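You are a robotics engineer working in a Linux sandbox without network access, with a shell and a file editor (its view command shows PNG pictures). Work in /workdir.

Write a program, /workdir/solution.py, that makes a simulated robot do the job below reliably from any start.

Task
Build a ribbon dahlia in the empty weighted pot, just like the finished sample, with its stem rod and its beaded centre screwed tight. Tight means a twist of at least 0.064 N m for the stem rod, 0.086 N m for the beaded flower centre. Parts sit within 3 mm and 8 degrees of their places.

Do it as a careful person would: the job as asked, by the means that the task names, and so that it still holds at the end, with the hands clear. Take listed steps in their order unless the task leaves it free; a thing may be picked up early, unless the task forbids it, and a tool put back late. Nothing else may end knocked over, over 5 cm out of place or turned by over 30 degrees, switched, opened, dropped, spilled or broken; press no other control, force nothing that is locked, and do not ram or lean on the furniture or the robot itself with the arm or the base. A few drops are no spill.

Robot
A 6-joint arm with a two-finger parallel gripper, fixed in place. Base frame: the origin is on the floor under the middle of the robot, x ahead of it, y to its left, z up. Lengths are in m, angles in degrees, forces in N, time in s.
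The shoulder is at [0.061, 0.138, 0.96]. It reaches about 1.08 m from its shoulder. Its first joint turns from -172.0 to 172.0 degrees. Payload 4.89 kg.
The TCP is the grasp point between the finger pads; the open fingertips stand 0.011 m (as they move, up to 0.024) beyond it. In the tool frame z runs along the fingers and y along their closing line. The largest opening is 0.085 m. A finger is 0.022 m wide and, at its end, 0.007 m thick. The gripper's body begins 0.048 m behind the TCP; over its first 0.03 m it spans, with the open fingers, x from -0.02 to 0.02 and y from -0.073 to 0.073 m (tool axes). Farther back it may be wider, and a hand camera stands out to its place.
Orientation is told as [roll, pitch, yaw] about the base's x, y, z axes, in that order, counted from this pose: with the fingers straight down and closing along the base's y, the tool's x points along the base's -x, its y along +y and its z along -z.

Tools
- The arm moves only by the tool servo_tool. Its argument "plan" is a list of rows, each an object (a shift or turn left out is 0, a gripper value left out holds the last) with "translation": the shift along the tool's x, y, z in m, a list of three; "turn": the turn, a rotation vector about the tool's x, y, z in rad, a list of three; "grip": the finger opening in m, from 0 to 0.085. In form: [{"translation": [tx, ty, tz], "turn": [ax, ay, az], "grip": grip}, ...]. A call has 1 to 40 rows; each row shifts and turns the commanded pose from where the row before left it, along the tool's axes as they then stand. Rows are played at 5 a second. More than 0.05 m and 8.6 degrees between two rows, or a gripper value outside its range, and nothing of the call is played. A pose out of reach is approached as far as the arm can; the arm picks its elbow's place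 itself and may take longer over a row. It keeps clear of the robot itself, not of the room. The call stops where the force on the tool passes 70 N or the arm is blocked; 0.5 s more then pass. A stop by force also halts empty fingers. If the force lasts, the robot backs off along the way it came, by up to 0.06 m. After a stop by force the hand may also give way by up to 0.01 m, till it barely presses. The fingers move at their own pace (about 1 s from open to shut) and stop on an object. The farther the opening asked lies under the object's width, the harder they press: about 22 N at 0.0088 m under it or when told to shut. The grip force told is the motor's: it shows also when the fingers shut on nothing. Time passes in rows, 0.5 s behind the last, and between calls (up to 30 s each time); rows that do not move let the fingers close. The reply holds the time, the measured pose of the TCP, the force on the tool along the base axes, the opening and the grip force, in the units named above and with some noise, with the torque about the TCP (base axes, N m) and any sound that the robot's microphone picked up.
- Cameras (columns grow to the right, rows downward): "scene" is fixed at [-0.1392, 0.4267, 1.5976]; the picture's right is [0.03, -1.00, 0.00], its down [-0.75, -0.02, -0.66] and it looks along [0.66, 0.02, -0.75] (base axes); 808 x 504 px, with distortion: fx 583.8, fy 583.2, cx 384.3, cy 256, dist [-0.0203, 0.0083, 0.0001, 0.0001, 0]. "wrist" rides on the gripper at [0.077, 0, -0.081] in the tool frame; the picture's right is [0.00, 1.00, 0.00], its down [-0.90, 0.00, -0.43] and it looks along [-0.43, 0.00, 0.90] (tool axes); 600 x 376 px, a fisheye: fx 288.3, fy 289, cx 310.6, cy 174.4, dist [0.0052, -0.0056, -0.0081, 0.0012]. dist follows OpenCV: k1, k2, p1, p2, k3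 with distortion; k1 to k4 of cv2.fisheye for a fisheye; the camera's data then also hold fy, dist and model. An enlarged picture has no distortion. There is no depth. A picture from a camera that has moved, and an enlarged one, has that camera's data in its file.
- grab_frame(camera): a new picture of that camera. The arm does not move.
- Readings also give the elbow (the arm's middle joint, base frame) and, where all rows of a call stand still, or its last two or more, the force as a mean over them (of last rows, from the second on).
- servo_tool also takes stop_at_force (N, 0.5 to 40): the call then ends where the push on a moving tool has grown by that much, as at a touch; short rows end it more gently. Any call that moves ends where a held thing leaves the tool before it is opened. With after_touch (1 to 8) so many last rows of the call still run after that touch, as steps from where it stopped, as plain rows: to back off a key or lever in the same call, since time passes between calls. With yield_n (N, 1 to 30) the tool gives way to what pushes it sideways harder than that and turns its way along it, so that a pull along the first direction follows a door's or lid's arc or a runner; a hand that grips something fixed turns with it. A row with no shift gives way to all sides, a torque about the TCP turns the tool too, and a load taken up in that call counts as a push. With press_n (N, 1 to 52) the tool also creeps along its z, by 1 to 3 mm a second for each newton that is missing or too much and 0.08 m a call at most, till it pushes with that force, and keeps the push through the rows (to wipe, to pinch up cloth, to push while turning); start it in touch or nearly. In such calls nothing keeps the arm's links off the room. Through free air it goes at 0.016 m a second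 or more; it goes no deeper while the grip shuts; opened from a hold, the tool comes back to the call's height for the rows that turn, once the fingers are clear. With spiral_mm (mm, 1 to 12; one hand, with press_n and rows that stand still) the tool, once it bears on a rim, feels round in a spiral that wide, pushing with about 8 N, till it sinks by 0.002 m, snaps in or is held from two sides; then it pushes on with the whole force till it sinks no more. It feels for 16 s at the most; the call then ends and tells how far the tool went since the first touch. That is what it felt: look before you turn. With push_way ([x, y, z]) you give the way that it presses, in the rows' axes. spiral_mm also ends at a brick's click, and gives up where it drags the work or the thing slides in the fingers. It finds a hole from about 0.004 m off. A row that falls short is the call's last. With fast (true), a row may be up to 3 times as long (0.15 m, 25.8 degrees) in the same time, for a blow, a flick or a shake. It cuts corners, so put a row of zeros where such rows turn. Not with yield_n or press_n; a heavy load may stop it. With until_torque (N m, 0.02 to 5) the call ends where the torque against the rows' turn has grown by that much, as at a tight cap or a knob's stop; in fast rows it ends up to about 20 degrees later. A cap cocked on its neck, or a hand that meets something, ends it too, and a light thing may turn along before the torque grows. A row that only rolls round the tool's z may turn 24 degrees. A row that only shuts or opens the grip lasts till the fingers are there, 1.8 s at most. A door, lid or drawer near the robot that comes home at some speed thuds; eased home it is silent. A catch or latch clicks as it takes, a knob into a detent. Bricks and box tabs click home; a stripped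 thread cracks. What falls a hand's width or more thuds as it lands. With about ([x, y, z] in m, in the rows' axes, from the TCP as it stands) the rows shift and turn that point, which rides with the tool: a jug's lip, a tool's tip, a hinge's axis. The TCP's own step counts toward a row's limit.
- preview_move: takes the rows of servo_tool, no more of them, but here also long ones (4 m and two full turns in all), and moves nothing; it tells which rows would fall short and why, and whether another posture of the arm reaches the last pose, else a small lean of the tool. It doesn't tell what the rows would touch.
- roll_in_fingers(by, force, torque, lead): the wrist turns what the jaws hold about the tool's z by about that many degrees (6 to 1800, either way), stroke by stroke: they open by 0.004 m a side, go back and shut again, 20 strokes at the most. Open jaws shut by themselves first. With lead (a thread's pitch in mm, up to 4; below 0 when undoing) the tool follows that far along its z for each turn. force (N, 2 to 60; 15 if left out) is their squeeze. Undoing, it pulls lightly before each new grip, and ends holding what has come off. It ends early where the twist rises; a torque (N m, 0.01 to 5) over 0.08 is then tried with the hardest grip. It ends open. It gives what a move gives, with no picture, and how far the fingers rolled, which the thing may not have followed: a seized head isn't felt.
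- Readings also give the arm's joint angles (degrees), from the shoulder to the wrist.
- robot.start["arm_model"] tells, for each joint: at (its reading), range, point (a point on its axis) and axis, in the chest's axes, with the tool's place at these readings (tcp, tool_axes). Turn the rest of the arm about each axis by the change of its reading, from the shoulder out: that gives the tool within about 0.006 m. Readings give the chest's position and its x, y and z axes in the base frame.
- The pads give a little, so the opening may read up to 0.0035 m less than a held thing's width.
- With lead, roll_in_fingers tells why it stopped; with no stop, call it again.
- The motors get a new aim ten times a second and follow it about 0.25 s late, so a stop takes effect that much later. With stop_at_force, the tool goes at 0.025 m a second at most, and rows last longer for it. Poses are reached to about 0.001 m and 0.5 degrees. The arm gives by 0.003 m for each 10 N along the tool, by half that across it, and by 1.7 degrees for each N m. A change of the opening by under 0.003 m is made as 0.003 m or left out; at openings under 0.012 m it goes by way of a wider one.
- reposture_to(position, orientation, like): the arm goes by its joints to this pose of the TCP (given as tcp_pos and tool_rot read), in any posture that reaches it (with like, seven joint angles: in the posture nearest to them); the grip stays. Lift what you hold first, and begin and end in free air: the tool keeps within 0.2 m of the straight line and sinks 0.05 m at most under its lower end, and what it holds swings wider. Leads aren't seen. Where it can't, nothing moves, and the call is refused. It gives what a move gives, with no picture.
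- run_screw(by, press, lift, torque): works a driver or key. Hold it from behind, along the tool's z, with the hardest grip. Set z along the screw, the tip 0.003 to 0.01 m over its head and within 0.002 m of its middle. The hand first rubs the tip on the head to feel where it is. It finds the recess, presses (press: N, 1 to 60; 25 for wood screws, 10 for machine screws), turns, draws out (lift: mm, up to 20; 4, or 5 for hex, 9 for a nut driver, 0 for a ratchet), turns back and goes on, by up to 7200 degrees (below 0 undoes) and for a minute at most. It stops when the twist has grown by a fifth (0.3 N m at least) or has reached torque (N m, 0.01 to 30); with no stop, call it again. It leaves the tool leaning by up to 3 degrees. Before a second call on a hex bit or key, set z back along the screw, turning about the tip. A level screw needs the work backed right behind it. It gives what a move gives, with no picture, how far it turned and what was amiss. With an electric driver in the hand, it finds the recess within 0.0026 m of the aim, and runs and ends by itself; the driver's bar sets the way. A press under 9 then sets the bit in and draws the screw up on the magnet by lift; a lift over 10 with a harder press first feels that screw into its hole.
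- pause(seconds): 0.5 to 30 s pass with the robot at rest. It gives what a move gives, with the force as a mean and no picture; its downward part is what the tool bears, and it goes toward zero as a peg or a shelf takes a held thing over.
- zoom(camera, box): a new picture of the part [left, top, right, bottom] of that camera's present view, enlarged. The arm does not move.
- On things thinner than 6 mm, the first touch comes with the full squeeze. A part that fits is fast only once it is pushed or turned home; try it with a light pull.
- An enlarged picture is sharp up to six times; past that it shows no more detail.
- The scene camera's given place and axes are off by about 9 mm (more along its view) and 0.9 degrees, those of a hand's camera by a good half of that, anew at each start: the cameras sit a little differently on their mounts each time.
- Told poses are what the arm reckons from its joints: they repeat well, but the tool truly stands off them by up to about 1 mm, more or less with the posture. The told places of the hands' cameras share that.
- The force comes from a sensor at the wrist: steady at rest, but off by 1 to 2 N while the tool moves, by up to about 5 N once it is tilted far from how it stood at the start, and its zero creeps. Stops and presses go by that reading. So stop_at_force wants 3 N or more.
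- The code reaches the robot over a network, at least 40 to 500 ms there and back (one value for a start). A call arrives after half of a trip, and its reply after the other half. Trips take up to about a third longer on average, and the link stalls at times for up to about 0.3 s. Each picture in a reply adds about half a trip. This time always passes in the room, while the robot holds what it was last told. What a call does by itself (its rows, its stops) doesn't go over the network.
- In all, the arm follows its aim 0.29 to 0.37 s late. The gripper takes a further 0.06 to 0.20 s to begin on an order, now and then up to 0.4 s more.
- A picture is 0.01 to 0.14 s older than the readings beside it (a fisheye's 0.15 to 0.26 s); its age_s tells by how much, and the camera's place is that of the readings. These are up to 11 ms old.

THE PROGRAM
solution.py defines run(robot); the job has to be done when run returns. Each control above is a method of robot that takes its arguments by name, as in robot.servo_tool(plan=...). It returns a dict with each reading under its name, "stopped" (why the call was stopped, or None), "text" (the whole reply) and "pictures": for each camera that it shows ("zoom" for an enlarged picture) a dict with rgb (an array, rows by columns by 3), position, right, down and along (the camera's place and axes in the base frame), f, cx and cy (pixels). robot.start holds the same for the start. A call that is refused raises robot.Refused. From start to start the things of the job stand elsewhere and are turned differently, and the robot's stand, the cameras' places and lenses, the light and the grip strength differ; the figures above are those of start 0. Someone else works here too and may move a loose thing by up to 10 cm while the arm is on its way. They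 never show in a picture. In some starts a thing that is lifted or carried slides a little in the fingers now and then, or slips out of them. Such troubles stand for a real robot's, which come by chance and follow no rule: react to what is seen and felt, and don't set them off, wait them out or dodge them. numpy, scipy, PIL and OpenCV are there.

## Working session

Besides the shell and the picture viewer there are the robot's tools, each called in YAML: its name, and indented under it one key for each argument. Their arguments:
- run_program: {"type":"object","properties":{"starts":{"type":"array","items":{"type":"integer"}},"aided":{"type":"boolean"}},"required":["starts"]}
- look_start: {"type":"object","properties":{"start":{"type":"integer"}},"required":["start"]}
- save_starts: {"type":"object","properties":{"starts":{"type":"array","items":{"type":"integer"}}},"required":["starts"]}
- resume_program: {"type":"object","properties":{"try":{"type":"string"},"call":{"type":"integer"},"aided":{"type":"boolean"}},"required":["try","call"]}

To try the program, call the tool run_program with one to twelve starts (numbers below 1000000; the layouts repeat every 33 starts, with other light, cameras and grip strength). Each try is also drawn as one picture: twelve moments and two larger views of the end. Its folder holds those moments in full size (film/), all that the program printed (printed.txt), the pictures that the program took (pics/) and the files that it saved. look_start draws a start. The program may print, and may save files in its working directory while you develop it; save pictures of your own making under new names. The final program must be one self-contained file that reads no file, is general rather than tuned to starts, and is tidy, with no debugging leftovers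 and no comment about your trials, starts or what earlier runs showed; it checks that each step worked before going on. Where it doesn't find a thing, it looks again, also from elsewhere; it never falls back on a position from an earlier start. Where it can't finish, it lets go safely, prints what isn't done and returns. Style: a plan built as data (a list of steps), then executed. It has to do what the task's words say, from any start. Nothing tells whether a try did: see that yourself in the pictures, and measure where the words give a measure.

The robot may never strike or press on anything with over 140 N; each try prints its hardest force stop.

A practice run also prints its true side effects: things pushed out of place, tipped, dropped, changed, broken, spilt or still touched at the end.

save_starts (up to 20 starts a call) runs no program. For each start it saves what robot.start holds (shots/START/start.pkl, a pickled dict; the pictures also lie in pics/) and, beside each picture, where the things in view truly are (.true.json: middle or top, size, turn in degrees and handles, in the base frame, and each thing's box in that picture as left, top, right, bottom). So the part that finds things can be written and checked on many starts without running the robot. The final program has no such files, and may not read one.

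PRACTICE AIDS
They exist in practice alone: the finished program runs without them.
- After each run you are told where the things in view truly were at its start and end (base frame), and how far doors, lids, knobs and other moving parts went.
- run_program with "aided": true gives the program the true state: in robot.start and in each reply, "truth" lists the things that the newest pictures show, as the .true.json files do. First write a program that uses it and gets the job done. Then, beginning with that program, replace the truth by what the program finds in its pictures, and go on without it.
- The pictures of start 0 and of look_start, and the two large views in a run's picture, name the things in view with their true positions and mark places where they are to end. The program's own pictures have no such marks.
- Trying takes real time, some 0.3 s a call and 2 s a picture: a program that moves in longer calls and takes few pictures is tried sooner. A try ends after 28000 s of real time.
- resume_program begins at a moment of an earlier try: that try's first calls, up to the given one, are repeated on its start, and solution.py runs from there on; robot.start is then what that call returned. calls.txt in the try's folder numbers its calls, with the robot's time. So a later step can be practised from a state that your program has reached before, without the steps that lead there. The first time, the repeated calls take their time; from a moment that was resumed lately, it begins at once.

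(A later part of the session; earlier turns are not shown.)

```bash
cd /workdir; cat src/d_outline.py src/e_colour.py src/f_travel.py src/g_parts.py
```

```text
# --------------------------------------------------------------------------- outlines

@dataclass(frozen=True)
class Shape:
    """The edges that a round thing shows. Depths count down from its top."""
    rims: tuple = ()        # whole circles: radius, depth
    arcs: tuple = ()        # circles that show only toward the eye: radius, depth
    sides: tuple = ()       # cylinders: radius, depth from, depth to
    balls: tuple = ()       # radius, depth
    shown: float = 180.0    # how far round the rims show, to either side of the eye
    grain: float = 0.0004   # the finest detail that is matched


def outline(shape, placed, eye):
    """Points on the visible edges, as offsets from the top, and the edges' directions."""
    axis, sight = placed.axis, eye - placed.top
    aside = sight - (sight @ axis) * axis
    near = unit(aside + 1e-9 * across(axis)[0])
    left = np.cross(axis, near)
    offsets, directions = [], []

    def circle(middle, radius, first, second, half_turn):
        count = int(np.clip(radius * half_turn / shape.grain * 0.8, 8, 60))
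        angle = half_turn * (2 * (np.arange(count)[:, None] + 0.5) / count - 1)
        offsets.append(middle + radius * (np.cos(angle) * first + np.sin(angle) * second))
        directions.append(np.cos(angle) * second - np.sin(angle) * first)

    for radius, depth in shape.rims:
        circle(-depth * axis, radius, near, left, np.radians(shape.shown))
    for radius, depth in shape.arcs:
        circle(-depth * axis, radius, near, left, np.radians(65))
    for radius, start, end in shape.sides:
        seen = (end - start) * norm(aside) / norm(sight)
        count = int(min(30, 0.4 * seen / shape.grain))
        lead = min(0.9, radius / max(norm(aside), 1e-9))
        for side in (-1, 1):
            edge = radius * (lead * near + side * np.sqrt(1 - lead ** 2) * left)
            offsets.append(edge - np.linspace(start, end, count)[:, None] * axis)
            directions.append(np.tile(axis, (count, 1)))
    for radius, depth in shape.balls:
        line_of_sight = unit(sight + depth * axis)
        circle(-depth * axis, radius, np.cross(line_of_sight, left), left, np.radians(140))
    return np.vstack(offsets), np.vstack(directions)


def drawn(shape, placed, view):
    """The outline in a picture: offsets from the top, pixels and the edges' normals."""
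    offsets, directions = outline(shape, placed, view.eye)
    pixels = view.pixels(placed.top + offsets)
    along = unit(view.pixels(placed.top + offsets + 1e-5 * directions) - pixels)
    return offsets, pixels, along[:, ::-1] * [1, -1]


def doubled(normals):
    """Directions with their angle doubled, so that opposite ones are alike."""
    x, y = normals[..., 0], normals[..., 1]
    return np.stack([x * x - y * y, 2 * x * y], axis=-1)


class EdgeMap:
    """The edges of an enlarged picture, at the grain of a shape that stands at a point."""

    def __init__(self, view, shape, point):
        self.view, self.shape = view, shape
        self.grain = max(1.0, shape.grain * view.scale(point))
        tones = np.sqrt(view.rgb.astype(np.float32) / 255)
        self.smooth = cv2.GaussianBlur(tones, (0, 0), max(0.8, 0.35 * self.grain))
        small = cv2.resize(self.smooth, None, fx=1 / self.grain, fy=1 / self.grain,
                           interpolation=cv2.INTER_AREA)
        slope = np.stack([cv2.Sobel(small, cv2.CV_32F, *order) / 8 for order in ((1, 0), (0, 1))], -1)
        power = (slope ** 2).sum(axis=(2, 3))
        faint = 3 * np.quantile(power, 0.3) + 4e-5
        self.field = (doubled(slope).sum(axis=2) / (power + faint)[..., None]).astype(np.float32)

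    def shrunk(self, pixels):
        return (pixels + 0.5) / self.grain - 0.5

    def support(self, placed):
        """How well the picture's edges run along the outline, from 0 to 1."""
        _, pixels, normals = drawn(self.shape, placed, self.view)
        found = sample(self.field, self.shrunk(pixels)[None])[0]
        return float(np.mean((found * doubled(normals)).sum(axis=1) * self.view.inside(pixels)))

    def matches(self, guess, reach):
        """The best few shifts of a guess across the picture, as support and ray to the top."""
        _, pixels, normals = drawn(self.shape, guess, self.view)
        top = self.view.pixels(guess.top)
        spots = np.rint((pixels - top) / self.grain).astype(int)
        low = spots.min(axis=0)
        stencil = np.zeros((*(spots.max(axis=0) - low + 1)[::-1], 2), np.float32)
        np.add.at(stencil, tuple((spots - low).T[::-1]), doubled(normals) / len(spots))
        span = int(np.ceil(reach * self.view.scale(guess.top) / self.grain))
        middle = np.rint(self.shrunk(top))
        corner = middle + low - span
        window = cv2.warpAffine(self.field, np.array([[1, 0, -corner[0]], [0, 1, -corner[1]]]),
                                (stencil.shape[1] + 2 * span, stencil.shape[0] + 2 * span))
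        scores = cv2.matchTemplate(window, stencil, cv2.TM_CCORR)
        found = []
        for _ in range(3):
            _, score, _, spot = cv2.minMaxLoc(scores)
            cv2.circle(scores, spot, 5, -1.0, -1)
            found.append((score, self.view.ray((middle + spot - span + 0.5) * self.grain - 0.5)))
        return found

    def edges_near(self, placed, reach):
        """For outline points: their offsets, the nearest edge pixels, normals and weights."""
        offsets, pixels, normals = drawn(self.shape, placed, self.view)
        steps = np.linspace(-reach, reach, 25) * self.grain
        spots = pixels[:, None] + steps[:, None] * normals[:, None]
        half = 0.25 * self.grain * normals[:, None]
        strength = norm(sample(self.smooth, spots + half) - sample(self.smooth, spots - half))
        peaks = (strength[:, 1:-1] >= strength[:, :-2]) & (strength[:, 1:-1] > strength[:, 2:])
        nearness = np.exp(-1.5 * (steps[1:-1] / steps[-1]) ** 2)
        best = np.argmax(np.sqrt(strength[:, 1:-1]) * peaks * nearness, axis=1)
        rows = np.arange(len(pixels))
        before, at, after = (strength[rows, best + k] for k in range(3))
        fine = 0.5 * (after - before) / np.maximum(2 * at - before - after, 1e-6)
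        shift = steps[best + 1] + np.clip(fine, -0.5, 0.5) * (steps[1] - steps[0])
        edges = pixels + shift[:, None] * normals
        weights = peaks[rows, best] * self.view.inside(edges) * at / (at + 0.01)
        return offsets, edges, normals, weights


def meeting_point(eyes, rays):
    """The point nearest to some rays, and by how much the farthest one misses it."""
    planes = [np.eye(3) - np.outer(ray, ray) for ray in rays]
    point = np.linalg.solve(sum(planes), sum(plane @ eye for plane, eye in zip(planes, eyes)))
    return point, max(norm(plane @ (point - eye)) for plane, eye in zip(planes, eyes))


def fitted(maps, placed, belief):
    """Draws an outline onto the edges of the pictures. belief gives misfits to what is known."""
    for reach in (2.5, 1.8, 1.2, 1.0):
        found = [edge_map.edges_near(placed, reach) for edge_map in maps]
        sideways = np.array(across(placed.axis))

        def moved(x):
            spin = rotation(x[3:] @ sideways)
            return Placed(placed.top + x[:3], spin @ placed.axis), spin

        def misfits(x):
            trial, spin = moved(x)
            parts = [belief(trial)]
            for edge_map, (offsets, edges, normals, weights) in zip(maps, found):
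                gap = ((edge_map.view.pixels(trial.top + offsets @ spin.T) - edges) * normals).sum(axis=1)
                gap = gap / (0.2 * reach * edge_map.grain)
                parts.append(weights * np.sign(gap) * np.sqrt(np.log1p(gap ** 2)))
            return np.concatenate(parts)

        placed = moved(least_squares(misfits, np.zeros(5), x_scale=[1e-3] * 3 + [0.05] * 2,
                                     max_nfev=12).x)[0]
    return placed


def near_to(guess, shift, angle):
    """A belief that a thing lies within about a shift and an angle of a guess."""
    return lambda placed: np.concatenate([(placed.top - guess.top) / shift,
                                          (placed.axis - guess.axis) / np.radians(angle)])


def locate(views, shape, guesses, reach, belief=None):
    """Finds a shape within reach of one of some guesses; returns its place and its support."""
    maps = [EdgeMap(view, shape, guesses[0].top) for view in views]
    eyes = [view.eye for view in views]
    trials = []
    for guess in guesses:
        for found in product(*(edge_map.matches(guess, reach) for edge_map in maps)):
            scores, rays = zip(*found)
            if len(views) == 1:
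                top, miss = eyes[0] + rays[0] * norm(guess.top - eyes[0]), 0.0
            else:
                top, miss = meeting_point(eyes, rays)
            if miss < 0.002 and norm(top - guess.top) < 2 * reach + 0.01:
                trials.append((np.mean(scores), Placed(top, guess.axis)))
    results, tried = [(-1.0, guesses[0], 0.0)], []
    for _, trial in sorted(trials, key=lambda entry: -entry[0]):
        if len(tried) < 4 and all(norm(trial.top - other.top) > 0.002
                                  or angle_between(trial.axis, other.axis) > 15 for other in tried):
            tried.append(trial)
            placed = fitted(maps, trial, belief or near_to(trial, 0.01, 15))
            support = float(np.mean([edge_map.support(placed) for edge_map in maps]))
            results.append((support - (0.02 * norm(belief(placed)) if belief else 0.0), placed, support))
    return max(results, key=lambda entry: entry[0])[1:]


def axes_round(axis, spread, step):
    """Directions about a step apart, within an angle of an axis, the nearest first."""
    first = across(axis)[0]
    axes = [axis]
    for tilt in np.arange(step, spread + 1e-6, step):
        count = int(np.ceil(360 * np.sin(np.radians(tilt)) / step))
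        axes += [turn(axis, 360 * k / count) @ turn(first, tilt) @ axis for k in range(count)]
    return axes


def measured_mount(sightings, start):
    """The camera's mount and a point's place, from pictures and the point's pixel in each."""
    def misfits(x):
        gaps = [(x[:3] - start) / 0.03, x[3:6] / 0.02, x[6:] / 0.03]
        for view, pixel in sightings:
            corrected = View(view.picture, view.tool, x[3:])
            gaps.append((corrected.pixels(x[:3]) - pixel) / (0.0003 * corrected.scale(x[:3])))
        return np.concatenate(gaps)

    fit = least_squares(misfits, np.concatenate([start, np.zeros(6)]), x_scale=0.001, loss="soft_l1")
    return fit.x[3:], fit.x[:3], 0.0003 * float(np.sqrt(np.mean(fit.fun[9:] ** 2)))


# --------------------------------------------------------------------------- colours

# Hue from and to, then saturation from and to, in a picture whose grey is balanced.
COLOURS = {"green": (100, 155, 0.22, 1.0), "purple": (250, 295, 0.35, 1.0),
           "pink": (320, 355, 0.2, 0.62), "beige": (37, 60, 0.15, 0.42),
           "yellow": (38, 58, 0.44, 1.0), "clay": (6, 25, 0.25, 0.62),
           "board": (175, 220, 0.07, 0.3), "any": (0, 360, 0.25, 1.0)}
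BANDS = 0.001 * np.array([0, 5, 9, 13, 18, 24, 31, 39, 47, 56, 66, 76])
CELL = 0.0015


def grey_of(rgb):
    """The colour that light grey has in a picture."""
    some = rgb.reshape(-1, 3)[::7].astype(np.float32)
    darkest = some.min(axis=1)
    low, high = np.quantile(darkest, [0.6, 0.9])
    return np.median(some[(darkest >= low) & (darkest <= high)], axis=0)


class ColourMap:
    """Tells which colour a picture shows at places in the room."""

    def __init__(self, view, cast=None):
        self.view, self.masks = view, {}
        grey = grey_of(view.rgb)
        if cast is not None:
            grey = (cast * grey.mean() / cast.mean()).astype(np.float32)
        smooth = cv2.GaussianBlur(view.rgb.astype(np.float32), (0, 0), 0.8)
        self.hsv = cv2.cvtColor(smooth / grey, cv2.COLOR_RGB2HSV)

    def mask(self, colour):
        if colour not in self.masks:
            hue, saturation, value = np.moveaxis(self.hsv, 2, 0)
            first, last, pale, strong = COLOURS[colour]
            self.masks[colour] = ((hue >= first) & (hue <= last) & (saturation >= pale)
                                  & (saturation <= strong) & (value > 0.16)).astype(np.float32)
        return self.masks[colour]

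    def shows(self, colour, points):
        """For a grid of points: how far each has the colour, and whether it is in the picture."""
        pixels = self.view.pixels(points)
        seen = self.view.inside(pixels).astype(np.float32)
        return sample(self.mask(colour), pixels) * seen, seen

    def bands(self, colour, placed):
        """The colour's share in each ring-shaped band round a thing's axis."""
        first, second = across(placed.axis)
        angle = np.linspace(0, 2 * np.pi, 120, endpoint=False)[:, None]
        radii = np.linspace(BANDS[:-1], BANDS[1:], 9)[1::2].T.reshape(-1, 1, 1)
        mask, seen = self.shows(colour, placed.top + radii * (np.cos(angle) * first + np.sin(angle) * second))
        return mask.reshape(len(BANDS) - 1, -1).sum(axis=1) / (seen.reshape(len(BANDS) - 1, -1).sum(axis=1) + 1)

    def misfit(self, colour, shares, placed):
        """How far the bands round a thing are from having these shares."""
        return float(norm(self.bands(colour, placed)[:len(shares)] - shares) / norm(shares))

    def spots(self, colour, shares, middle, span):
        """Places on the level of a point, near it, where the bands have about these shares."""
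        steps = np.arange(-span, span, CELL)
        grid = middle + np.stack([*np.meshgrid(steps, steps), np.zeros((len(steps),) * 2)], axis=-1)
        mask, seen = self.shows(colour, grid)
        misfit = np.zeros_like(mask)
        for share, inner, outer in zip(shares, BANDS, BANDS[1:]):
            cells = np.arange(-int(outer / CELL), int(outer / CELL) + 1) * CELL
            radius = np.hypot(*np.meshgrid(cells, cells))
            band = ((radius >= inner) & (radius < outer)).astype(np.float32)
            band /= band.sum()
            found = cv2.filter2D(mask, -1, band, borderType=cv2.BORDER_CONSTANT)
            visible = cv2.filter2D(seen, -1, band, borderType=cv2.BORDER_CONSTANT)
            misfit += (found / np.maximum(visible, 0.5) - share) ** 2 + 0.03 * (1 - visible)
        misfit = np.sqrt(np.maximum(misfit, 0)) / norm(shares)
        best = (misfit == ndimage.minimum_filter(misfit, 15)) & (misfit < 0.55)
        return [(float(misfit[cell]), grid[cell]) for cell in zip(*np.nonzero(best))]

    def long_way(self, colour, placed, length):
        """The direction across a thing's axis in which its colour reaches farthest."""
        first, second = across(placed.axis)
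        angle = np.radians(np.arange(180))
        ways = np.cos(angle)[:, None] * first + np.sin(angle)[:, None] * second
        mask, _ = self.shows(colour, placed.top + np.linspace(-length, length, 60)[:, None, None] * ways)
        reach = ndimage.gaussian_filter1d(mask.sum(axis=0), 8, mode="wrap")
        return ways[np.argmax(reach)]


# --------------------------------------------------------------------------- keeping clear

def body_balls(pose, opening):
    """Balls (middles and radii) that cover the hand, its camera and the wrist; fingers first."""
    half, balls = opening / 2, []
    for side in (-1, 1):
        balls += [(0, side * (half + 0.002), fingertip(opening) - 0.012, 0.012),
                  (0, side * (half + 0.012), -0.02, 0.018)]
    balls += [(0, side * (0.043 + 0.12 * opening), -0.055, 0.021) for side in (-1, 1)]
    balls += [(0, 0, -0.07, 0.03), (0, 0, -0.11, 0.042), (0, 0, -0.17, 0.045),
              (CAMERA[0], 0, CAMERA[2] - 0.012, 0.028)]
    balls = np.array(balls)
    last, middle, first = wrist_joints(pose)
    wrist = [last, middle, (middle + first) / 2, first, first + 0.2 * (first - middle),
             first + 0.08 * unit(SHOULDER - first), first + 0.16 * unit(SHOULDER - first)]
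    return (np.vstack([pose.to_world(balls[:, :3]), wrist]),
            np.concatenate([balls[:, 3], [0.046] * len(wrist)]))


class Space:
    """What stands on the bench, as upright cylinders over a floor that covers all low things."""

    def __init__(self, arm, floor):
        self.arm, self.floor = arm, floor
        self.things = {}
        self.load = np.zeros((0, 3))

    def put(self, name, point, *cylinders):
        """Notes a thing that is made of cylinders (radius, bottom, top) round a point."""
        self.things[name] = [(point[0], point[1], *cylinder) for cylinder in cylinders]

    def gaps(self, points, but=()):
        """How far each point is from the nearest thing."""
        gaps = points[:, 2] - (-np.inf if "floor" in but else self.floor)
        for name, cylinders in self.things.items():
            for x, y, radius, bottom, top in () if name in but else cylinders:
                aside = np.maximum(np.hypot(points[:, 0] - x, points[:, 1] - y) - radius, 0)
                above = np.maximum(np.maximum(points[:, 2] - top, bottom - points[:, 2]), 0)
                gaps = np.minimum(gaps, np.hypot(aside, above))
        return gaps

    def hides(self, eye, point):
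        return self.gaps(np.linspace(eye, point, 100), but=("floor", "rod")).min() < 0.003

    def clearance(self, pose, opening):
        middles, radii = body_balls(pose, opening)
        return float(np.concatenate([self.gaps(middles) - radii, self.gaps(pose.to_world(self.load))]).min())

    def fits(self, pose, opening, but=(), room=0.008, spare=0.0):
        """Whether the hand can work at a pose; its fingers may come down among the low things."""
        middles, radii = body_balls(pose, opening)
        return (reachable(pose, spare) and (self.gaps(middles, ("floor", *but)) - radii).min() > room + spare
                and (middles[4:, 2] - radii[4:]).min() > self.floor - 0.025 + spare)

    def best(self, choices, opening, room=0.012):
        """The first of some poses that the arm reaches with room to spare."""
        for pose in choices:
            if reachable(pose) and self.clearance(pose, opening) > room:
                return pose
        raise Trouble("the arm cannot get there")

    def shortfall(self, way, opening):
        """By how much a way comes nearer to things than it should."""
        ends = [(pose.p, min(self.clearance(pose, opening), 0.025)) for pose in (way[0], way[-1])]
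        worst = 0.0
        for start, end in zip(way, way[1:]):
            for pose in line(start, end, step=0.015, angle=10.0)[:-1]:
                if not reachable(pose, spare=-0.004):
                    return np.inf
                wanted = min([0.025] + [gap - 0.003 + 0.15 * norm(pose.p - p) for p, gap in ends])
                worst = max(worst, wanted - self.clearance(pose, opening))
        return worst

    def raised(self, pose, height, inward=0.0):
        """A pose at least so high, drawn toward the robot as far as the arm's reach needs."""
        back = -unit(level(pose.p - SHOULDER))
        via = Pose(level(pose.p) + max(height, pose.p[2]) * UP + inward * back, pose.R)
        for _ in range(60):
            if reachable(via, spare=-0.002):
                break
            via = via.shifted(0.005 * back)
        return via

    def ways(self, start, goal):
        """Ways from one pose to another, the shortest first."""
        ways = [[start, goal]]
        low, high = sorted((start.p[2], goal.p[2]))
        heights = [low + 0.05, high, high + 0.04, high + 0.1, self.floor + 0.25, self.floor + 0.35]
        for height, inward in product(heights, (0.0, 0.08, 0.2)):
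            first, second = self.raised(start, height, inward), self.raised(goal, height, inward)
            middle = line(first, second, step=0.01)
            middle = middle[len(middle) // 2]
            ways += [[start, first, goal], [start, second, goal], [start, middle, goal],
                     [start, first, second, goal]]
        return sorted(ways, key=lambda way: sum(norm(b.p - a.p) for a, b in zip(way, way[1:])))

    def travel(self, goal, opening=None, step=0.04):
        """Goes to a pose by the shortest way that keeps clear."""
        arm = self.arm
        widest = arm.width if opening is None else max(arm.width, opening)
        tried = []
        for way in self.ways(arm.aim, goal):
            tried.append((self.shortfall(way, widest), way))
            if tried[-1][0] <= 0:
                break
        short, way = min(tried, key=lambda entry: entry[0])
        if short > 0.015:
            raise Trouble("no clear way leads there")
        steps = []
        for start, end in zip(way, way[1:]):
            steps += line(start, end, step)
        if opening is not None and opening != arm.opening:
            steps.insert(len(steps) if opening > arm.opening else 0, opening)
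        arm.follow(steps + [goal, goal])


def viewpoints(target, distance, turned=0.0):
    """Poses that have the target ahead of the fingers, the most upright first."""
    outward = heading(target)
    for lean, more in product((0, 5, 10, 15, 20, 26, 32), (0.0, 0.03)):
        R = turn(toward(outward + 90), -lean) @ facing(outward + turned)
        yield placing([0, 0, distance + more], target, R)


# --------------------------------------------------------------------------- the parts

@dataclass(frozen=True)
class Kind:
    """A kind of part: how it looks and how the fingers take it."""
    name: str
    colour: str
    shares: tuple      # of its colour, in the BANDS round its axis
    shape: Shape
    height: float      # of its hub
    radius: float      # over its petals or leaves
    widths: tuple      # least and greatest finger opening when it is held
    bearing: float     # how far under its top the middle line of the pads crosses its axis
    depth: float       # how far under its top the fingertips may come

    @property
    def opening(self):
        return min(FULL_OPENING, self.widths[1] + (0.006 if self.widths[1] < 0.02 else 0.011))

    @property
    def is_wide(self):
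        """Whether the fingers take it by its petals."""
        return self.widths[0] > 0.03

    @property
    def in_fingers(self):
        """The edges that show between the fingers, and how far under the top they begin."""
        if self.shape is ROD_SHAPE:
            return FOOT, FOOT_DEPTH
        return replace(self.shape, sides=(), rims=self.shape.rims and (*self.shape.rims, CHAMFER)), 0.0

    @property
    def on_pot(self):
        """The edges that show when it is in its place."""
        if self.shape is ROD_SHAPE or not self.shape.rims:
            return self.shape
        return Shape(rims=(self.shape.rims[0], CHAMFER), shown=115.0)

    def overlap(self, lean):
        """How far the fingertips reach past the bearing point when they lean against the axis."""
        corner = FINGER_HALF_WIDTH * abs(np.sin(np.radians(lean)))
        return (self.depth - self.bearing - corner) / np.cos(np.radians(lean))

    def grasp(self, placed, yaw, lean):
        """The pose that takes the part; yaw and lean count from the part's own axis."""
        R = rotation(swing(UP, placed.axis)) @ facing(yaw, lean)
        pad = fingertip(np.mean(self.widths)) - self.overlap(lean)
        return placing([0, 0, pad], placed.below(self.bearing), R)

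    def bulk(self, placed):
        """Points round the room that the part takes up."""
        first, second = across(placed.axis)
        rim = [self.radius * (np.cos(a) * first + np.sin(a) * second) for a in np.arange(12) * np.pi / 6]
        depths = np.linspace(0, self.height, 2 + int(self.height / 0.03))
        return np.array([placed.below(depth) + offset for depth in depths for offset in rim])


def hub(radius, shown):
    """A tube whose outside shows down to some depth."""
    return Shape(rims=((radius, 0.0002), (0.00322, 0.0007)), arcs=((radius, shown),),
                 sides=((radius, 0.002, shown - 0.001),))


def ring(name, colour, outer_shares, *sizes):
    return Kind(f"{name} petal ring", colour, (0, 0.15, 0.8, 1, *outer_shares), hub(0.00798, 0.0107),
                0.013, *sizes)


def stem(length, base):
    """The rod's tip and shaft, down to the top of a hub of some radius."""
    cuts = np.linspace(0.001, length - 0.006, 2 + int(length / 0.05))
    rims = ((0.0019, 0.0), (base, length)) + (() if base == FOOT_RADIUS else ((CHAMFER[0], length),))
    return Shape(rims=rims, arcs=((ROD_RADIUS, 0.0083),), shown=180.0 if base == FOOT_RADIUS else 125.0,
                 sides=tuple((ROD_RADIUS, *ends) for ends in zip(cuts, cuts[1:])), grain=0.0006)


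BENCH_GUESS, BOARD, LOW_THINGS = 0.76, 0.018, 0.062
POT_RADIUS, POT_HEIGHT, POT_SHARES = 0.053, 0.052, (0, 0, 0, 0, 0, 0, 0, 0.03, 0.68, 0.17, 0.02)
INSERT = Shape(rims=((0.008, 0.0), (0.004, 0.0)))
FLOWER_RADIUS, FLOWER_HEIGHT = 0.068, 0.198
CHAMFER = (0.004, 0.0001)
PITCH, THREAD = 0.001, 0.006
FULL_TURNS = 360 * THREAD / PITCH
ROD_RADIUS, ROD_STANDS, FOOT_RADIUS, FOOT_DEPTH = 0.003, 0.176, 0.0093, 0.162
ROD_SHAPE = replace(stem(FOOT_DEPTH, FOOT_RADIUS), arcs=((FOOT_RADIUS, ROD_STANDS),), grain=0.0007)
FOOT = Shape(rims=((FOOT_RADIUS, 0.0),), arcs=((FOOT_RADIUS, ROD_STANDS - FOOT_DEPTH),),
             sides=((ROD_RADIUS, -0.03, -0.008),), shown=150.0, grain=0.0007)
HUB_WIDTHS = (0.0125, 0.0175)

ROD = Kind("stem rod", "yellow", (1, 0.75, 0.22, 0, 0, 0), ROD_SHAPE,
           0.184, FOOT_RADIUS, (0.003, 0.009), 0.016, 0.034)
ROD_BY_FOOT = replace(ROD, widths=(0.015, 0.022), bearing=0.166, depth=0.175)
SLEEVE = Kind("stem sleeve", "green", (0.93, 0.7, 0.2, 0.02, 0, 0), hub(0.00646, 0.0216),
              0.022, 0.0065, (0.0095, 0.0155), 0.0, 0.014)
COLLAR = Kind("leaf collar", "green", (0.9, 0.87, 0.5, 0.38, 0.34, 0.29, 0.22, 0.16), hub(0.00696, 0.0136),
              0.014, 0.052, (0.0105, 0.0165), 0.0, 0.008)
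CALYX = Kind("calyx", "green", (0.85, 1, 1, 0.9, 0.45, 0.02, 0), Shape(rims=hub(0.00796, 0.0).rims),
             0.015, 0.024, (0.036, 0.05), 0.001, 0.011)
LARGEST = ring("largest", "purple", (1, 1, 1, 1, 0.8, 0.21, 0), 0.066, HUB_WIDTHS, 0.0, 0.0085)
LARGE = ring("large", "purple", (1, 1, 1, 0.95, 0.39, 0.02, 0), 0.057, HUB_WIDTHS, 0.0, 0.0075)
MEDIUM = ring("medium", "pink", (1, 1, 0.98, 0.53, 0.06, 0), 0.047, HUB_WIDTHS, 0.0, 0.0062)
SMALL = ring("small", "pink", (1, 0.98, 0.5, 0.05, 0), 0.038, (0.062, 0.079), -0.007, 0.007)
SMALLEST = replace(ring("smallest", "beige", (), 0.0265, (0.043, 0.056), -0.005, 0.009),
                   shares=(0.5, 0.45, 0.95, 1, 0.85, 0.28, 0.02, 0.01))
CENTRE = Kind("beaded centre", "yellow", (1, 1, 0.82, 0.12, 0, 0),
              Shape(balls=((0.0121, 0.0115),), arcs=((0.009, 0.028),), grain=0.0009),
              0.028, 0.0125, (0.02, 0.027), 0.0115, 0.0185)
KINDS = (ROD, SLEEVE, COLLAR, CALYX, LARGEST, LARGE, MEDIUM, SMALL, SMALLEST, CENTRE)
```

```bash
cd /workdir; cat src/h_bench.py src/i_hand.py
```

```text
# --------------------------------------------------------------------------- finding things

SURVEYS = ((0.63, (-30, -10, 10, 30)), (0.56, (-44, -22, 0, 22, 44)), (0.45, (-90, -60, -30, 0, 30, 60, 90)))
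SURVEY_BOX = (170, 0, 450, 280)
# Views of the pot's insert: turn, outward lean, sideways lean, and the insert's place in the tool frame.
MOUNT_VIEWS = ((0, 0, 0, (0, 0, 0.14)), (-55, 0, 0, (0, 0.04, 0.13)), (-110, 0, 0, (0, 0, 0.06)),
               (0, 5, 22, (0, 0, 0.09)), (0, 0, 0, (0, 0, 0.05)), (55, 0, 0, (0, -0.04, 0.13)),
               (110, 0, 0, (0, 0, 0.06)), (0, 5, -22, (0, 0, 0.09)), (0, 28, 0, (0, 0, 0.09)))
MAY_MOVE = 0.12
GOOD_SUPPORT = 0.6


@dataclass(frozen=True)
class Sighting:
    """A part on the bench, and the colours round it."""
    placed: Placed
    colours: ColourMap


def distinct(spots):
    """The places of scored spots, the best first, without those that repeat a better one."""
    places = []
    for _, place in sorted(spots, key=lambda spot: spot[0]):
        if all(norm(level(place - other)) > 0.025 for other in places):
            places.append(place)
    return places


class Bench:
    """Finds the pot, the sample and the parts with the hand camera."""

    def __init__(self, robot, arm, camera, space):
        self.arm, self.camera, self.space = arm, camera, space
        self.height, self.pot, self.cast = BENCH_GUESS, None, None
        self.views, self.leads = [], {}
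        self.bearing = self.bearing_of_petals([View(picture) for picture in robot.start["pictures"].values()])

    def bearing_of_petals(self, views):
        """Where, seen from the robot, some pictures show purple and pink on the bench."""
        bearings, radii = np.meshgrid(np.arange(-150, 151, 0.5), np.arange(0.3, 1.1, 0.005))
        grid = level(SHOULDER) + radii[..., None] * np.stack(
            [np.cos(np.radians(bearings)), np.sin(np.radians(bearings)), 0 * bearings], axis=-1)
        grid[..., 2] = self.part_level
        maps = [ColourMap(view) for view in views]
        found = [bearings[sum((colours.shows(colour, grid)[0] for colours in maps), 0 * bearings) > 0.9]
                 for colour in ("purple", "pink")]
        middles = [np.median(some) for some in found if len(some) > 10]
        return float(np.mean(middles)) if middles else heading(self.arm.pose.p)

    @property
    def part_level(self):
        return self.height + BOARD + 0.011

    def survey(self, attempt):
        """Takes pictures of the whole bench; later attempts look from other and more places."""
        radius, offsets = SURVEYS[min(attempt, len(SURVEYS) - 1)]
        if bearing_of(self.arm.pose.p) > self.bearing:
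            offsets = offsets[::-1]
        self.views = []
        for offset in offsets:
            bearing = self.bearing + offset
            place = level(SHOULDER) + radius * toward(bearing) + (self.height + 0.47) * UP
            with suppress(Trouble):
                self.space.travel(Pose(place, facing(bearing, 10)))
            self.views += [self.camera.wide(), self.camera.zoom(SURVEY_BOX)]
        self.cast = np.median([unit(grey_of(view.rgb)) for view in self.views[1::2]], axis=0)

    def surveyed(self):
        """Colour maps of the survey, each with the middle of the bench that it shows."""
        for view in self.views:
            view = View(view.picture, view.tool, self.camera.mount)
            yield ColourMap(view), level(view.eye) + 0.25 * unit(level(view.axes[:, 2]))

    def spot_pots(self):
        """Notes the sample as an obstacle; returns the places where the other pot may stand."""
        top, surveyed = self.height + POT_HEIGHT, list(self.surveyed())
        ours, others = [], []
        for place in distinct([spot for colours, middle in surveyed
                               for spot in colours.spots("clay", POT_SHARES, middle + top * UP, 0.42)]):
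            if self.pot is None:
                green = max(colours.bands("green", Placed(place, UP))[:7].mean() for colours, _ in surveyed)
                (ours if green < 0.02 else others).append(place)
            else:
                (ours if norm(place - self.pot) < MAY_MOVE else others).append(place)
        for place in others[:1]:
            self.space.put("sample", place, (FLOWER_RADIUS + 0.01, 0.0, top + FLOWER_HEIGHT))
        return ours

    def spot_parts(self, kind, colours, middle, span):
        """Scored places in one picture where a part of this kind may lie."""
        rivals = [other for other in KINDS if other.colour == kind.colour]
        spots = []
        for misfit, place in colours.spots(kind.colour, kind.shares, level(middle) + self.part_level * UP, span):
            if norm(level(place - SHOULDER)) < 1.08 and not self.space.hides(colours.view.eye, place):
                fits = {other: colours.misfit(other.colour, other.shares, Placed(place, UP)) for other in rivals}
                board = colours.bands("board", Placed(place, UP))[BANDS[:-1] > 0.7 * kind.radius][:3].mean()
                spots.append((misfit + fits[kind] - min(fits.values()) + max(0.0, 0.2 - 1.5 * board), place))
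        return spots

    def leads_for(self, kind):
        """Where the survey shows parts of a kind, the likeliest first."""
        if kind not in self.leads:
            self.leads[kind] = distinct([spot for colours, middle in self.surveyed()
                                         for spot in self.spot_parts(kind, colours, middle, 0.42)])[:5]
        return self.leads[kind]

    def lost(self, kind, point):
        """Notes that a part fell at a point, so that it is looked for under that point first."""
        self.leads_for(kind).insert(0, level(point) + self.part_level * UP)

    def look_at(self, target, distance, turned=0.0):
        self.space.travel(self.space.best(viewpoints(target, distance, turned), FULL_OPENING), FULL_OPENING)

    def measure_mount(self, place):
        """Finds the pot's insert near a place, and from many sides the camera's true mount."""
        self.look_at(place, 0.14)
        spots = ColourMap(self.camera.wide()).spots("clay", POT_SHARES, place, MAY_MOVE + POT_RADIUS)
        if not spots:
            raise Trouble("the pot is not where it was seen")
        start = insert = distinct(spots)[0]
        outward, sightings, misses = heading(start), [], 0
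        for turned, lean, sideways, local in MOUNT_VIEWS:
            poses = [placing(np.array(local), insert, turn(toward(outward), sideways)
                             @ turn(toward(outward + 90), -lean - more) @ facing(outward + turned))
                     for more in (0, 5, 10, 15, 20)]
            poses = [pose for pose in poses if self.space.fits(pose, FULL_OPENING, room=0.02)]
            if not poses:
                continue
            self.space.travel(poses[0])
            view, guess = self.camera.close_up(insert, 0.035), Placed(insert, UP)
            placed, support = locate([view], INSERT, [guess], 0.022, near_to(guess, 0.02, 0.5))
            if support > GOOD_SUPPORT + 0.05:
                sightings.append((view, view.pixels(placed.top)))
                self.camera.mount, insert, scatter = measured_mount(sightings, start)
            else:
                misses += 1
            if misses > 2:
                break
        if len(sightings) < 6 or scatter > 0.0003:
            self.camera.mount = np.zeros(6)
            raise Trouble("the views of the pot's insert do not agree")
        self.pot, self.height = insert, insert[2] - POT_HEIGHT
        self.space.floor = self.height + LOW_THINGS
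        self.space.put("flower", insert, (POT_RADIUS, 0.0, insert[2]))

    def two_views(self, target, distance, points, margin, sides):
        views = []
        for turned in sides:
            self.look_at(target, distance, turned)
            views.append(self.camera.close_up(points, margin))
        return views

    def inspect(self, kind, place, colours, sides):
        """The exact place and axis of a part of this kind at a spot, or None."""
        top = place + (kind.height - 0.011) * UP
        if kind is ROD:
            views = self.two_views(top, 0.06, [top, place], 0.022, sides)
            guesses = [Placed(top, UP)]
        else:
            views = self.two_views(place, 0.085, place, 0.03, sides)
            guesses = [Placed(top, axis) for axis in axes_round(UP, 66, 11)]
        placed, support = locate(views, kind.shape, guesses, 0.02)
        if support < GOOD_SUPPORT or not 0.008 < placed.top[2] - self.height < kind.height + 0.045:
            return None
        if kind is not ROD:
            plane = Placed(placed.below(0.003), placed.axis)
            fits = {other: colours.misfit(other.colour, other.shares, plane)
                    for other in KINDS if other.colour == kind.colour}
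            if fits[kind] > min(0.55, min(fits.values()) + 0.05):
                return None
        return Placed(placed.top, UP) if placed.tilt < (1.5 if kind is ROD else 4.0) else placed

    def search_near(self, kind, lead, sides, rejected):
        """A sighting of a part of this kind at a place or as far from it as it may have moved, or None."""
        for _ in range(2):
            self.look_at(lead + (0.173 if kind is ROD else 0.0) * UP, 0.06 if kind is ROD else 0.085, sides[0])
            colours = ColourMap(self.camera.wide(), self.cast)
            places = distinct([(misfit + norm(place - lead), place)
                               for misfit, place in self.spot_parts(kind, colours, lead, MAY_MOVE + kind.radius)
                               if all(norm(place - other) > 0.015 for other in rejected)])
            if not places:
                break
            placed = self.inspect(kind, places[0], colours, sides)
            if placed:
                return Sighting(placed, colours)
            rejected.append(places[0])
        return None

    def find(self, kind, attempt):
        """Looks for a part where it was last seen, then round there, then over the whole bench."""
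        sides = ((-35, 35), (-55, 10), (-10, 55))[attempt % 3]
        for surveys in range(len(SURVEYS) + 1):
            if surveys:
                self.arm.grip(FULL_OPENING)
                self.survey(surveys - 1)
                self.leads = {}
            leads, rejected = self.leads_for(kind), []
            while leads:
                with suppress(Trouble):
                    sighting = self.search_near(kind, leads[0], sides, rejected)
                    if sighting:
                        leads[0] = level(sighting.placed.top) + self.part_level * UP
                        if kind is ROD:
                            self.space.put("rod", leads[0], (ROD_RADIUS, 0.0, sighting.placed.top[2]))
                        return sighting
                leads.pop(0)
        raise Trouble(f"no {kind.name} is to be seen")

# --------------------------------------------------------------------------- handling

class Hand:
    """Takes parts up, knows how they sit in the fingers, and puts them down again."""

    def __init__(self, arm, camera, space, bench):
        self.arm, self.camera, self.space, self.bench = arm, camera, space, bench
        self.kind = self.held = self.origin = self.gripped = None

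    def holds(self, kind, held):
        self.kind, self.held = kind, held
        self.space.load = kind.bulk(held) if kind else np.zeros((0, 3))

    def clutter(self, kind, sighting, pose):
        """How much of the room for the open fingers is taken by other things, from 0 to 1."""
        x, y = np.meshgrid(np.linspace(-0.012, 0.012, 9), kind.opening / 2 + np.linspace(0, 0.01, 5))
        x, y = np.vstack([x, x]), np.vstack([y, -y])
        tips = pose.to_world(np.stack([x, y, 0 * x + fingertip(kind.opening)], axis=-1))
        board_top = self.bench.height + BOARD
        taken = sighting.colours.shows("any", tips)[0]
        on_board = sighting.colours.shows("board", level(tips) + board_top * UP)[0]
        return float(np.mean(taken + 3 * on_board * (tips[..., 2] < board_top + 0.001)))

    def choose_grasp(self, kind, sighting, usable, attempt):
        """The easiest yaw and lean of the fingers that also let the part be put in its place."""
        placed = sighting.placed
        outward, choices = heading(placed.top), []
        for turned, lean in product(range(-150, 151, 10), range(-45, 46, 5)):
            if kind.overlap(lean) > 0.0035:
                pose = kind.grasp(placed, outward + turned, lean)
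                slant, closing = angle_between(pose.R[:, 2], -UP), abs(pose.R[2, 1])
                cost = (abs(lean) / 25 + (slant / 45) ** 4 + 3 * closing + abs(turned - 50 * (attempt % 2)) / 200
                        + (0 if kind is ROD else 3 * self.clutter(kind, sighting, pose)))
                choices.append((cost, outward + turned, lean, pose))
        for _, yaw, lean, pose in sorted(choices, key=lambda choice: choice[0]):
            lowest = pose.p[2] + (fingertip(kind.widths[0]) * pose.R[2, 2] - FINGER_HALF_WIDTH * abs(pose.R[2, 0])
                                  - kind.opening / 2 * abs(pose.R[2, 1]))
            if (lowest > self.bench.height + 0.0015 and usable(placed.seen_from(pose), pose)
                    and all(self.space.fits(near, kind.opening, but=("rod",))
                            for near in (pose, pose.shifted(0.02 * UP), pose.backed(0.05)))):
                return yaw, lean
        raise Trouble(f"the fingers cannot get at the {kind.name}")

    def seen_again(self, shape, guesses, reach, belief):
        """Finds a shape whose place is nearly known in one more close picture."""
        offsets, _ = outline(shape, guesses[0], self.arm.pose.to_world(CAMERA))
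        view = self.camera.close_up(guesses[0].top + offsets, 0.005 + reach)
        return locate([view], shape, guesses, reach, belief)

    def take(self, kind, sighting, usable, attempt):
        """Grips a part on the bench."""
        arm, placed = self.arm, sighting.placed
        yaw, lean = self.choose_grasp(kind, sighting, usable, attempt)
        pose = kind.grasp(placed, yaw, lean)
        above = pose.backed(0.05)
        self.space.travel(above, kind.opening)
        arm.settle(above, placed.seen_from(pose).top)
        seen, support = self.seen_again(kind.shape, [placed], 0.004, near_to(placed, 0.0005, 1))
        if support < GOOD_SUPPORT - 0.15 or norm(seen.top - placed.top) > 0.003:
            raise Trouble(f"the {kind.name} is no longer where it was")
        if arm.probe(pose) > max(0.0015, kind.overlap(lean) - 0.004):
            arm.move(above)
            raise Trouble(f"the fingers met something before they were round the {kind.name}")
        arm.grip(0.0)
        if not kind.widths[0] <= arm.width <= kind.widths[1]:
            width = arm.width
            arm.grip(kind.opening)
            arm.move(above)
            raise Trouble(f"the fingers closed to {1000 * width:.0f} mm, which is not the {kind.name}")
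        held = placed.seen_from(arm.pose)
        self.origin, self.gripped = placed, arm.pose
        self.space.things.pop("rod", None)
        self.holds(kind, Placed(held.top * [1, 0, 1], unit(held.axis * [1, 0, 1])))

    def lift(self):
        """Raises the held part over the low things."""
        arm = self.arm
        rise = max(0.02, self.space.floor + 0.005 - arm.aim.to_world(self.space.load)[:, 2].min())
        clear, high = arm.aim.shifted(0.02 * UP), self.space.raised(arm.aim, arm.aim.p[2] + rise)
        arm.follow(line(arm.aim, clear, step=0.007) + line(clear, high, step=0.015))

    def is_empty(self):
        return self.arm.width < self.kind.widths[0] - 0.002

    def check_hold(self):
        """Measures how the part sits in the fingers; returns how far its lower end has moved."""
        kind, pose, before = self.kind, self.arm.pose, self.held
        if self.is_empty():
            raise Trouble(f"the {kind.name} is no longer in the fingers")
        shape, mark = kind.in_fingers
        play = 4.0 if kind.is_wide else 1.0

        def in_hand(placed):
            return Placed(placed.below(-mark), placed.axis).seen_from(pose)

        def belief(placed):
            local = in_hand(placed)
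            return np.concatenate([(local.top - before.top) / [0.0005 * play, 0.0003 * play, 0.002],
                                   (local.axis - before.axis) / np.radians([2, 0.5 * play, 2])])

        placed = before.carried_to(pose)
        guesses = [Placed(placed.below(mark), turn(pose.R[:, 1], angle) @ placed.axis)
                   for angle in ((0,) if kind is ROD else (0, -10, 10, -20, 20))]
        seen, support = self.seen_again(shape, guesses, 0.025 if kind is ROD else 0.008, belief)
        if support < GOOD_SUPPORT - 0.15:
            return 0.0
        held = in_hand(seen)
        if kind is not ROD and not kind.is_wide and angle_between(held.axis, before.axis) < 3.5:
            held = Placed(held.top, before.axis)
        self.holds(kind, held)
        return float(norm(held.below(kind.height) - before.below(kind.height)))

    def pose_for(self, bottom, yaw, kind=None, held=None):
        """The pose that holds a part upright, with its lower end at a place."""
        kind, held = kind or self.kind, held or self.held
        return placing(held.below(kind.height), bottom, uprighting(held.axis, yaw))

    def let_go(self):
        self.arm.grip(self.kind.opening)
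        self.holds(None, None)

    def put_back(self):
        """Sets the held part down as it lay, and leaves it."""
        arm, R = self.arm, self.gripped.R
        pose = placing(self.held.top, self.origin.top, rotation(swing(R @ self.held.axis, self.origin.axis)) @ R)
        self.space.travel(self.space.raised(pose, pose.p[2] + 0.06))
        arm.move(pose.shifted(0.02 * UP), step=0.015)
        arm.probe(pose.shifted(-0.005 * UP))
        self.let_go()
        arm.move(arm.aim.backed(0.05))
```

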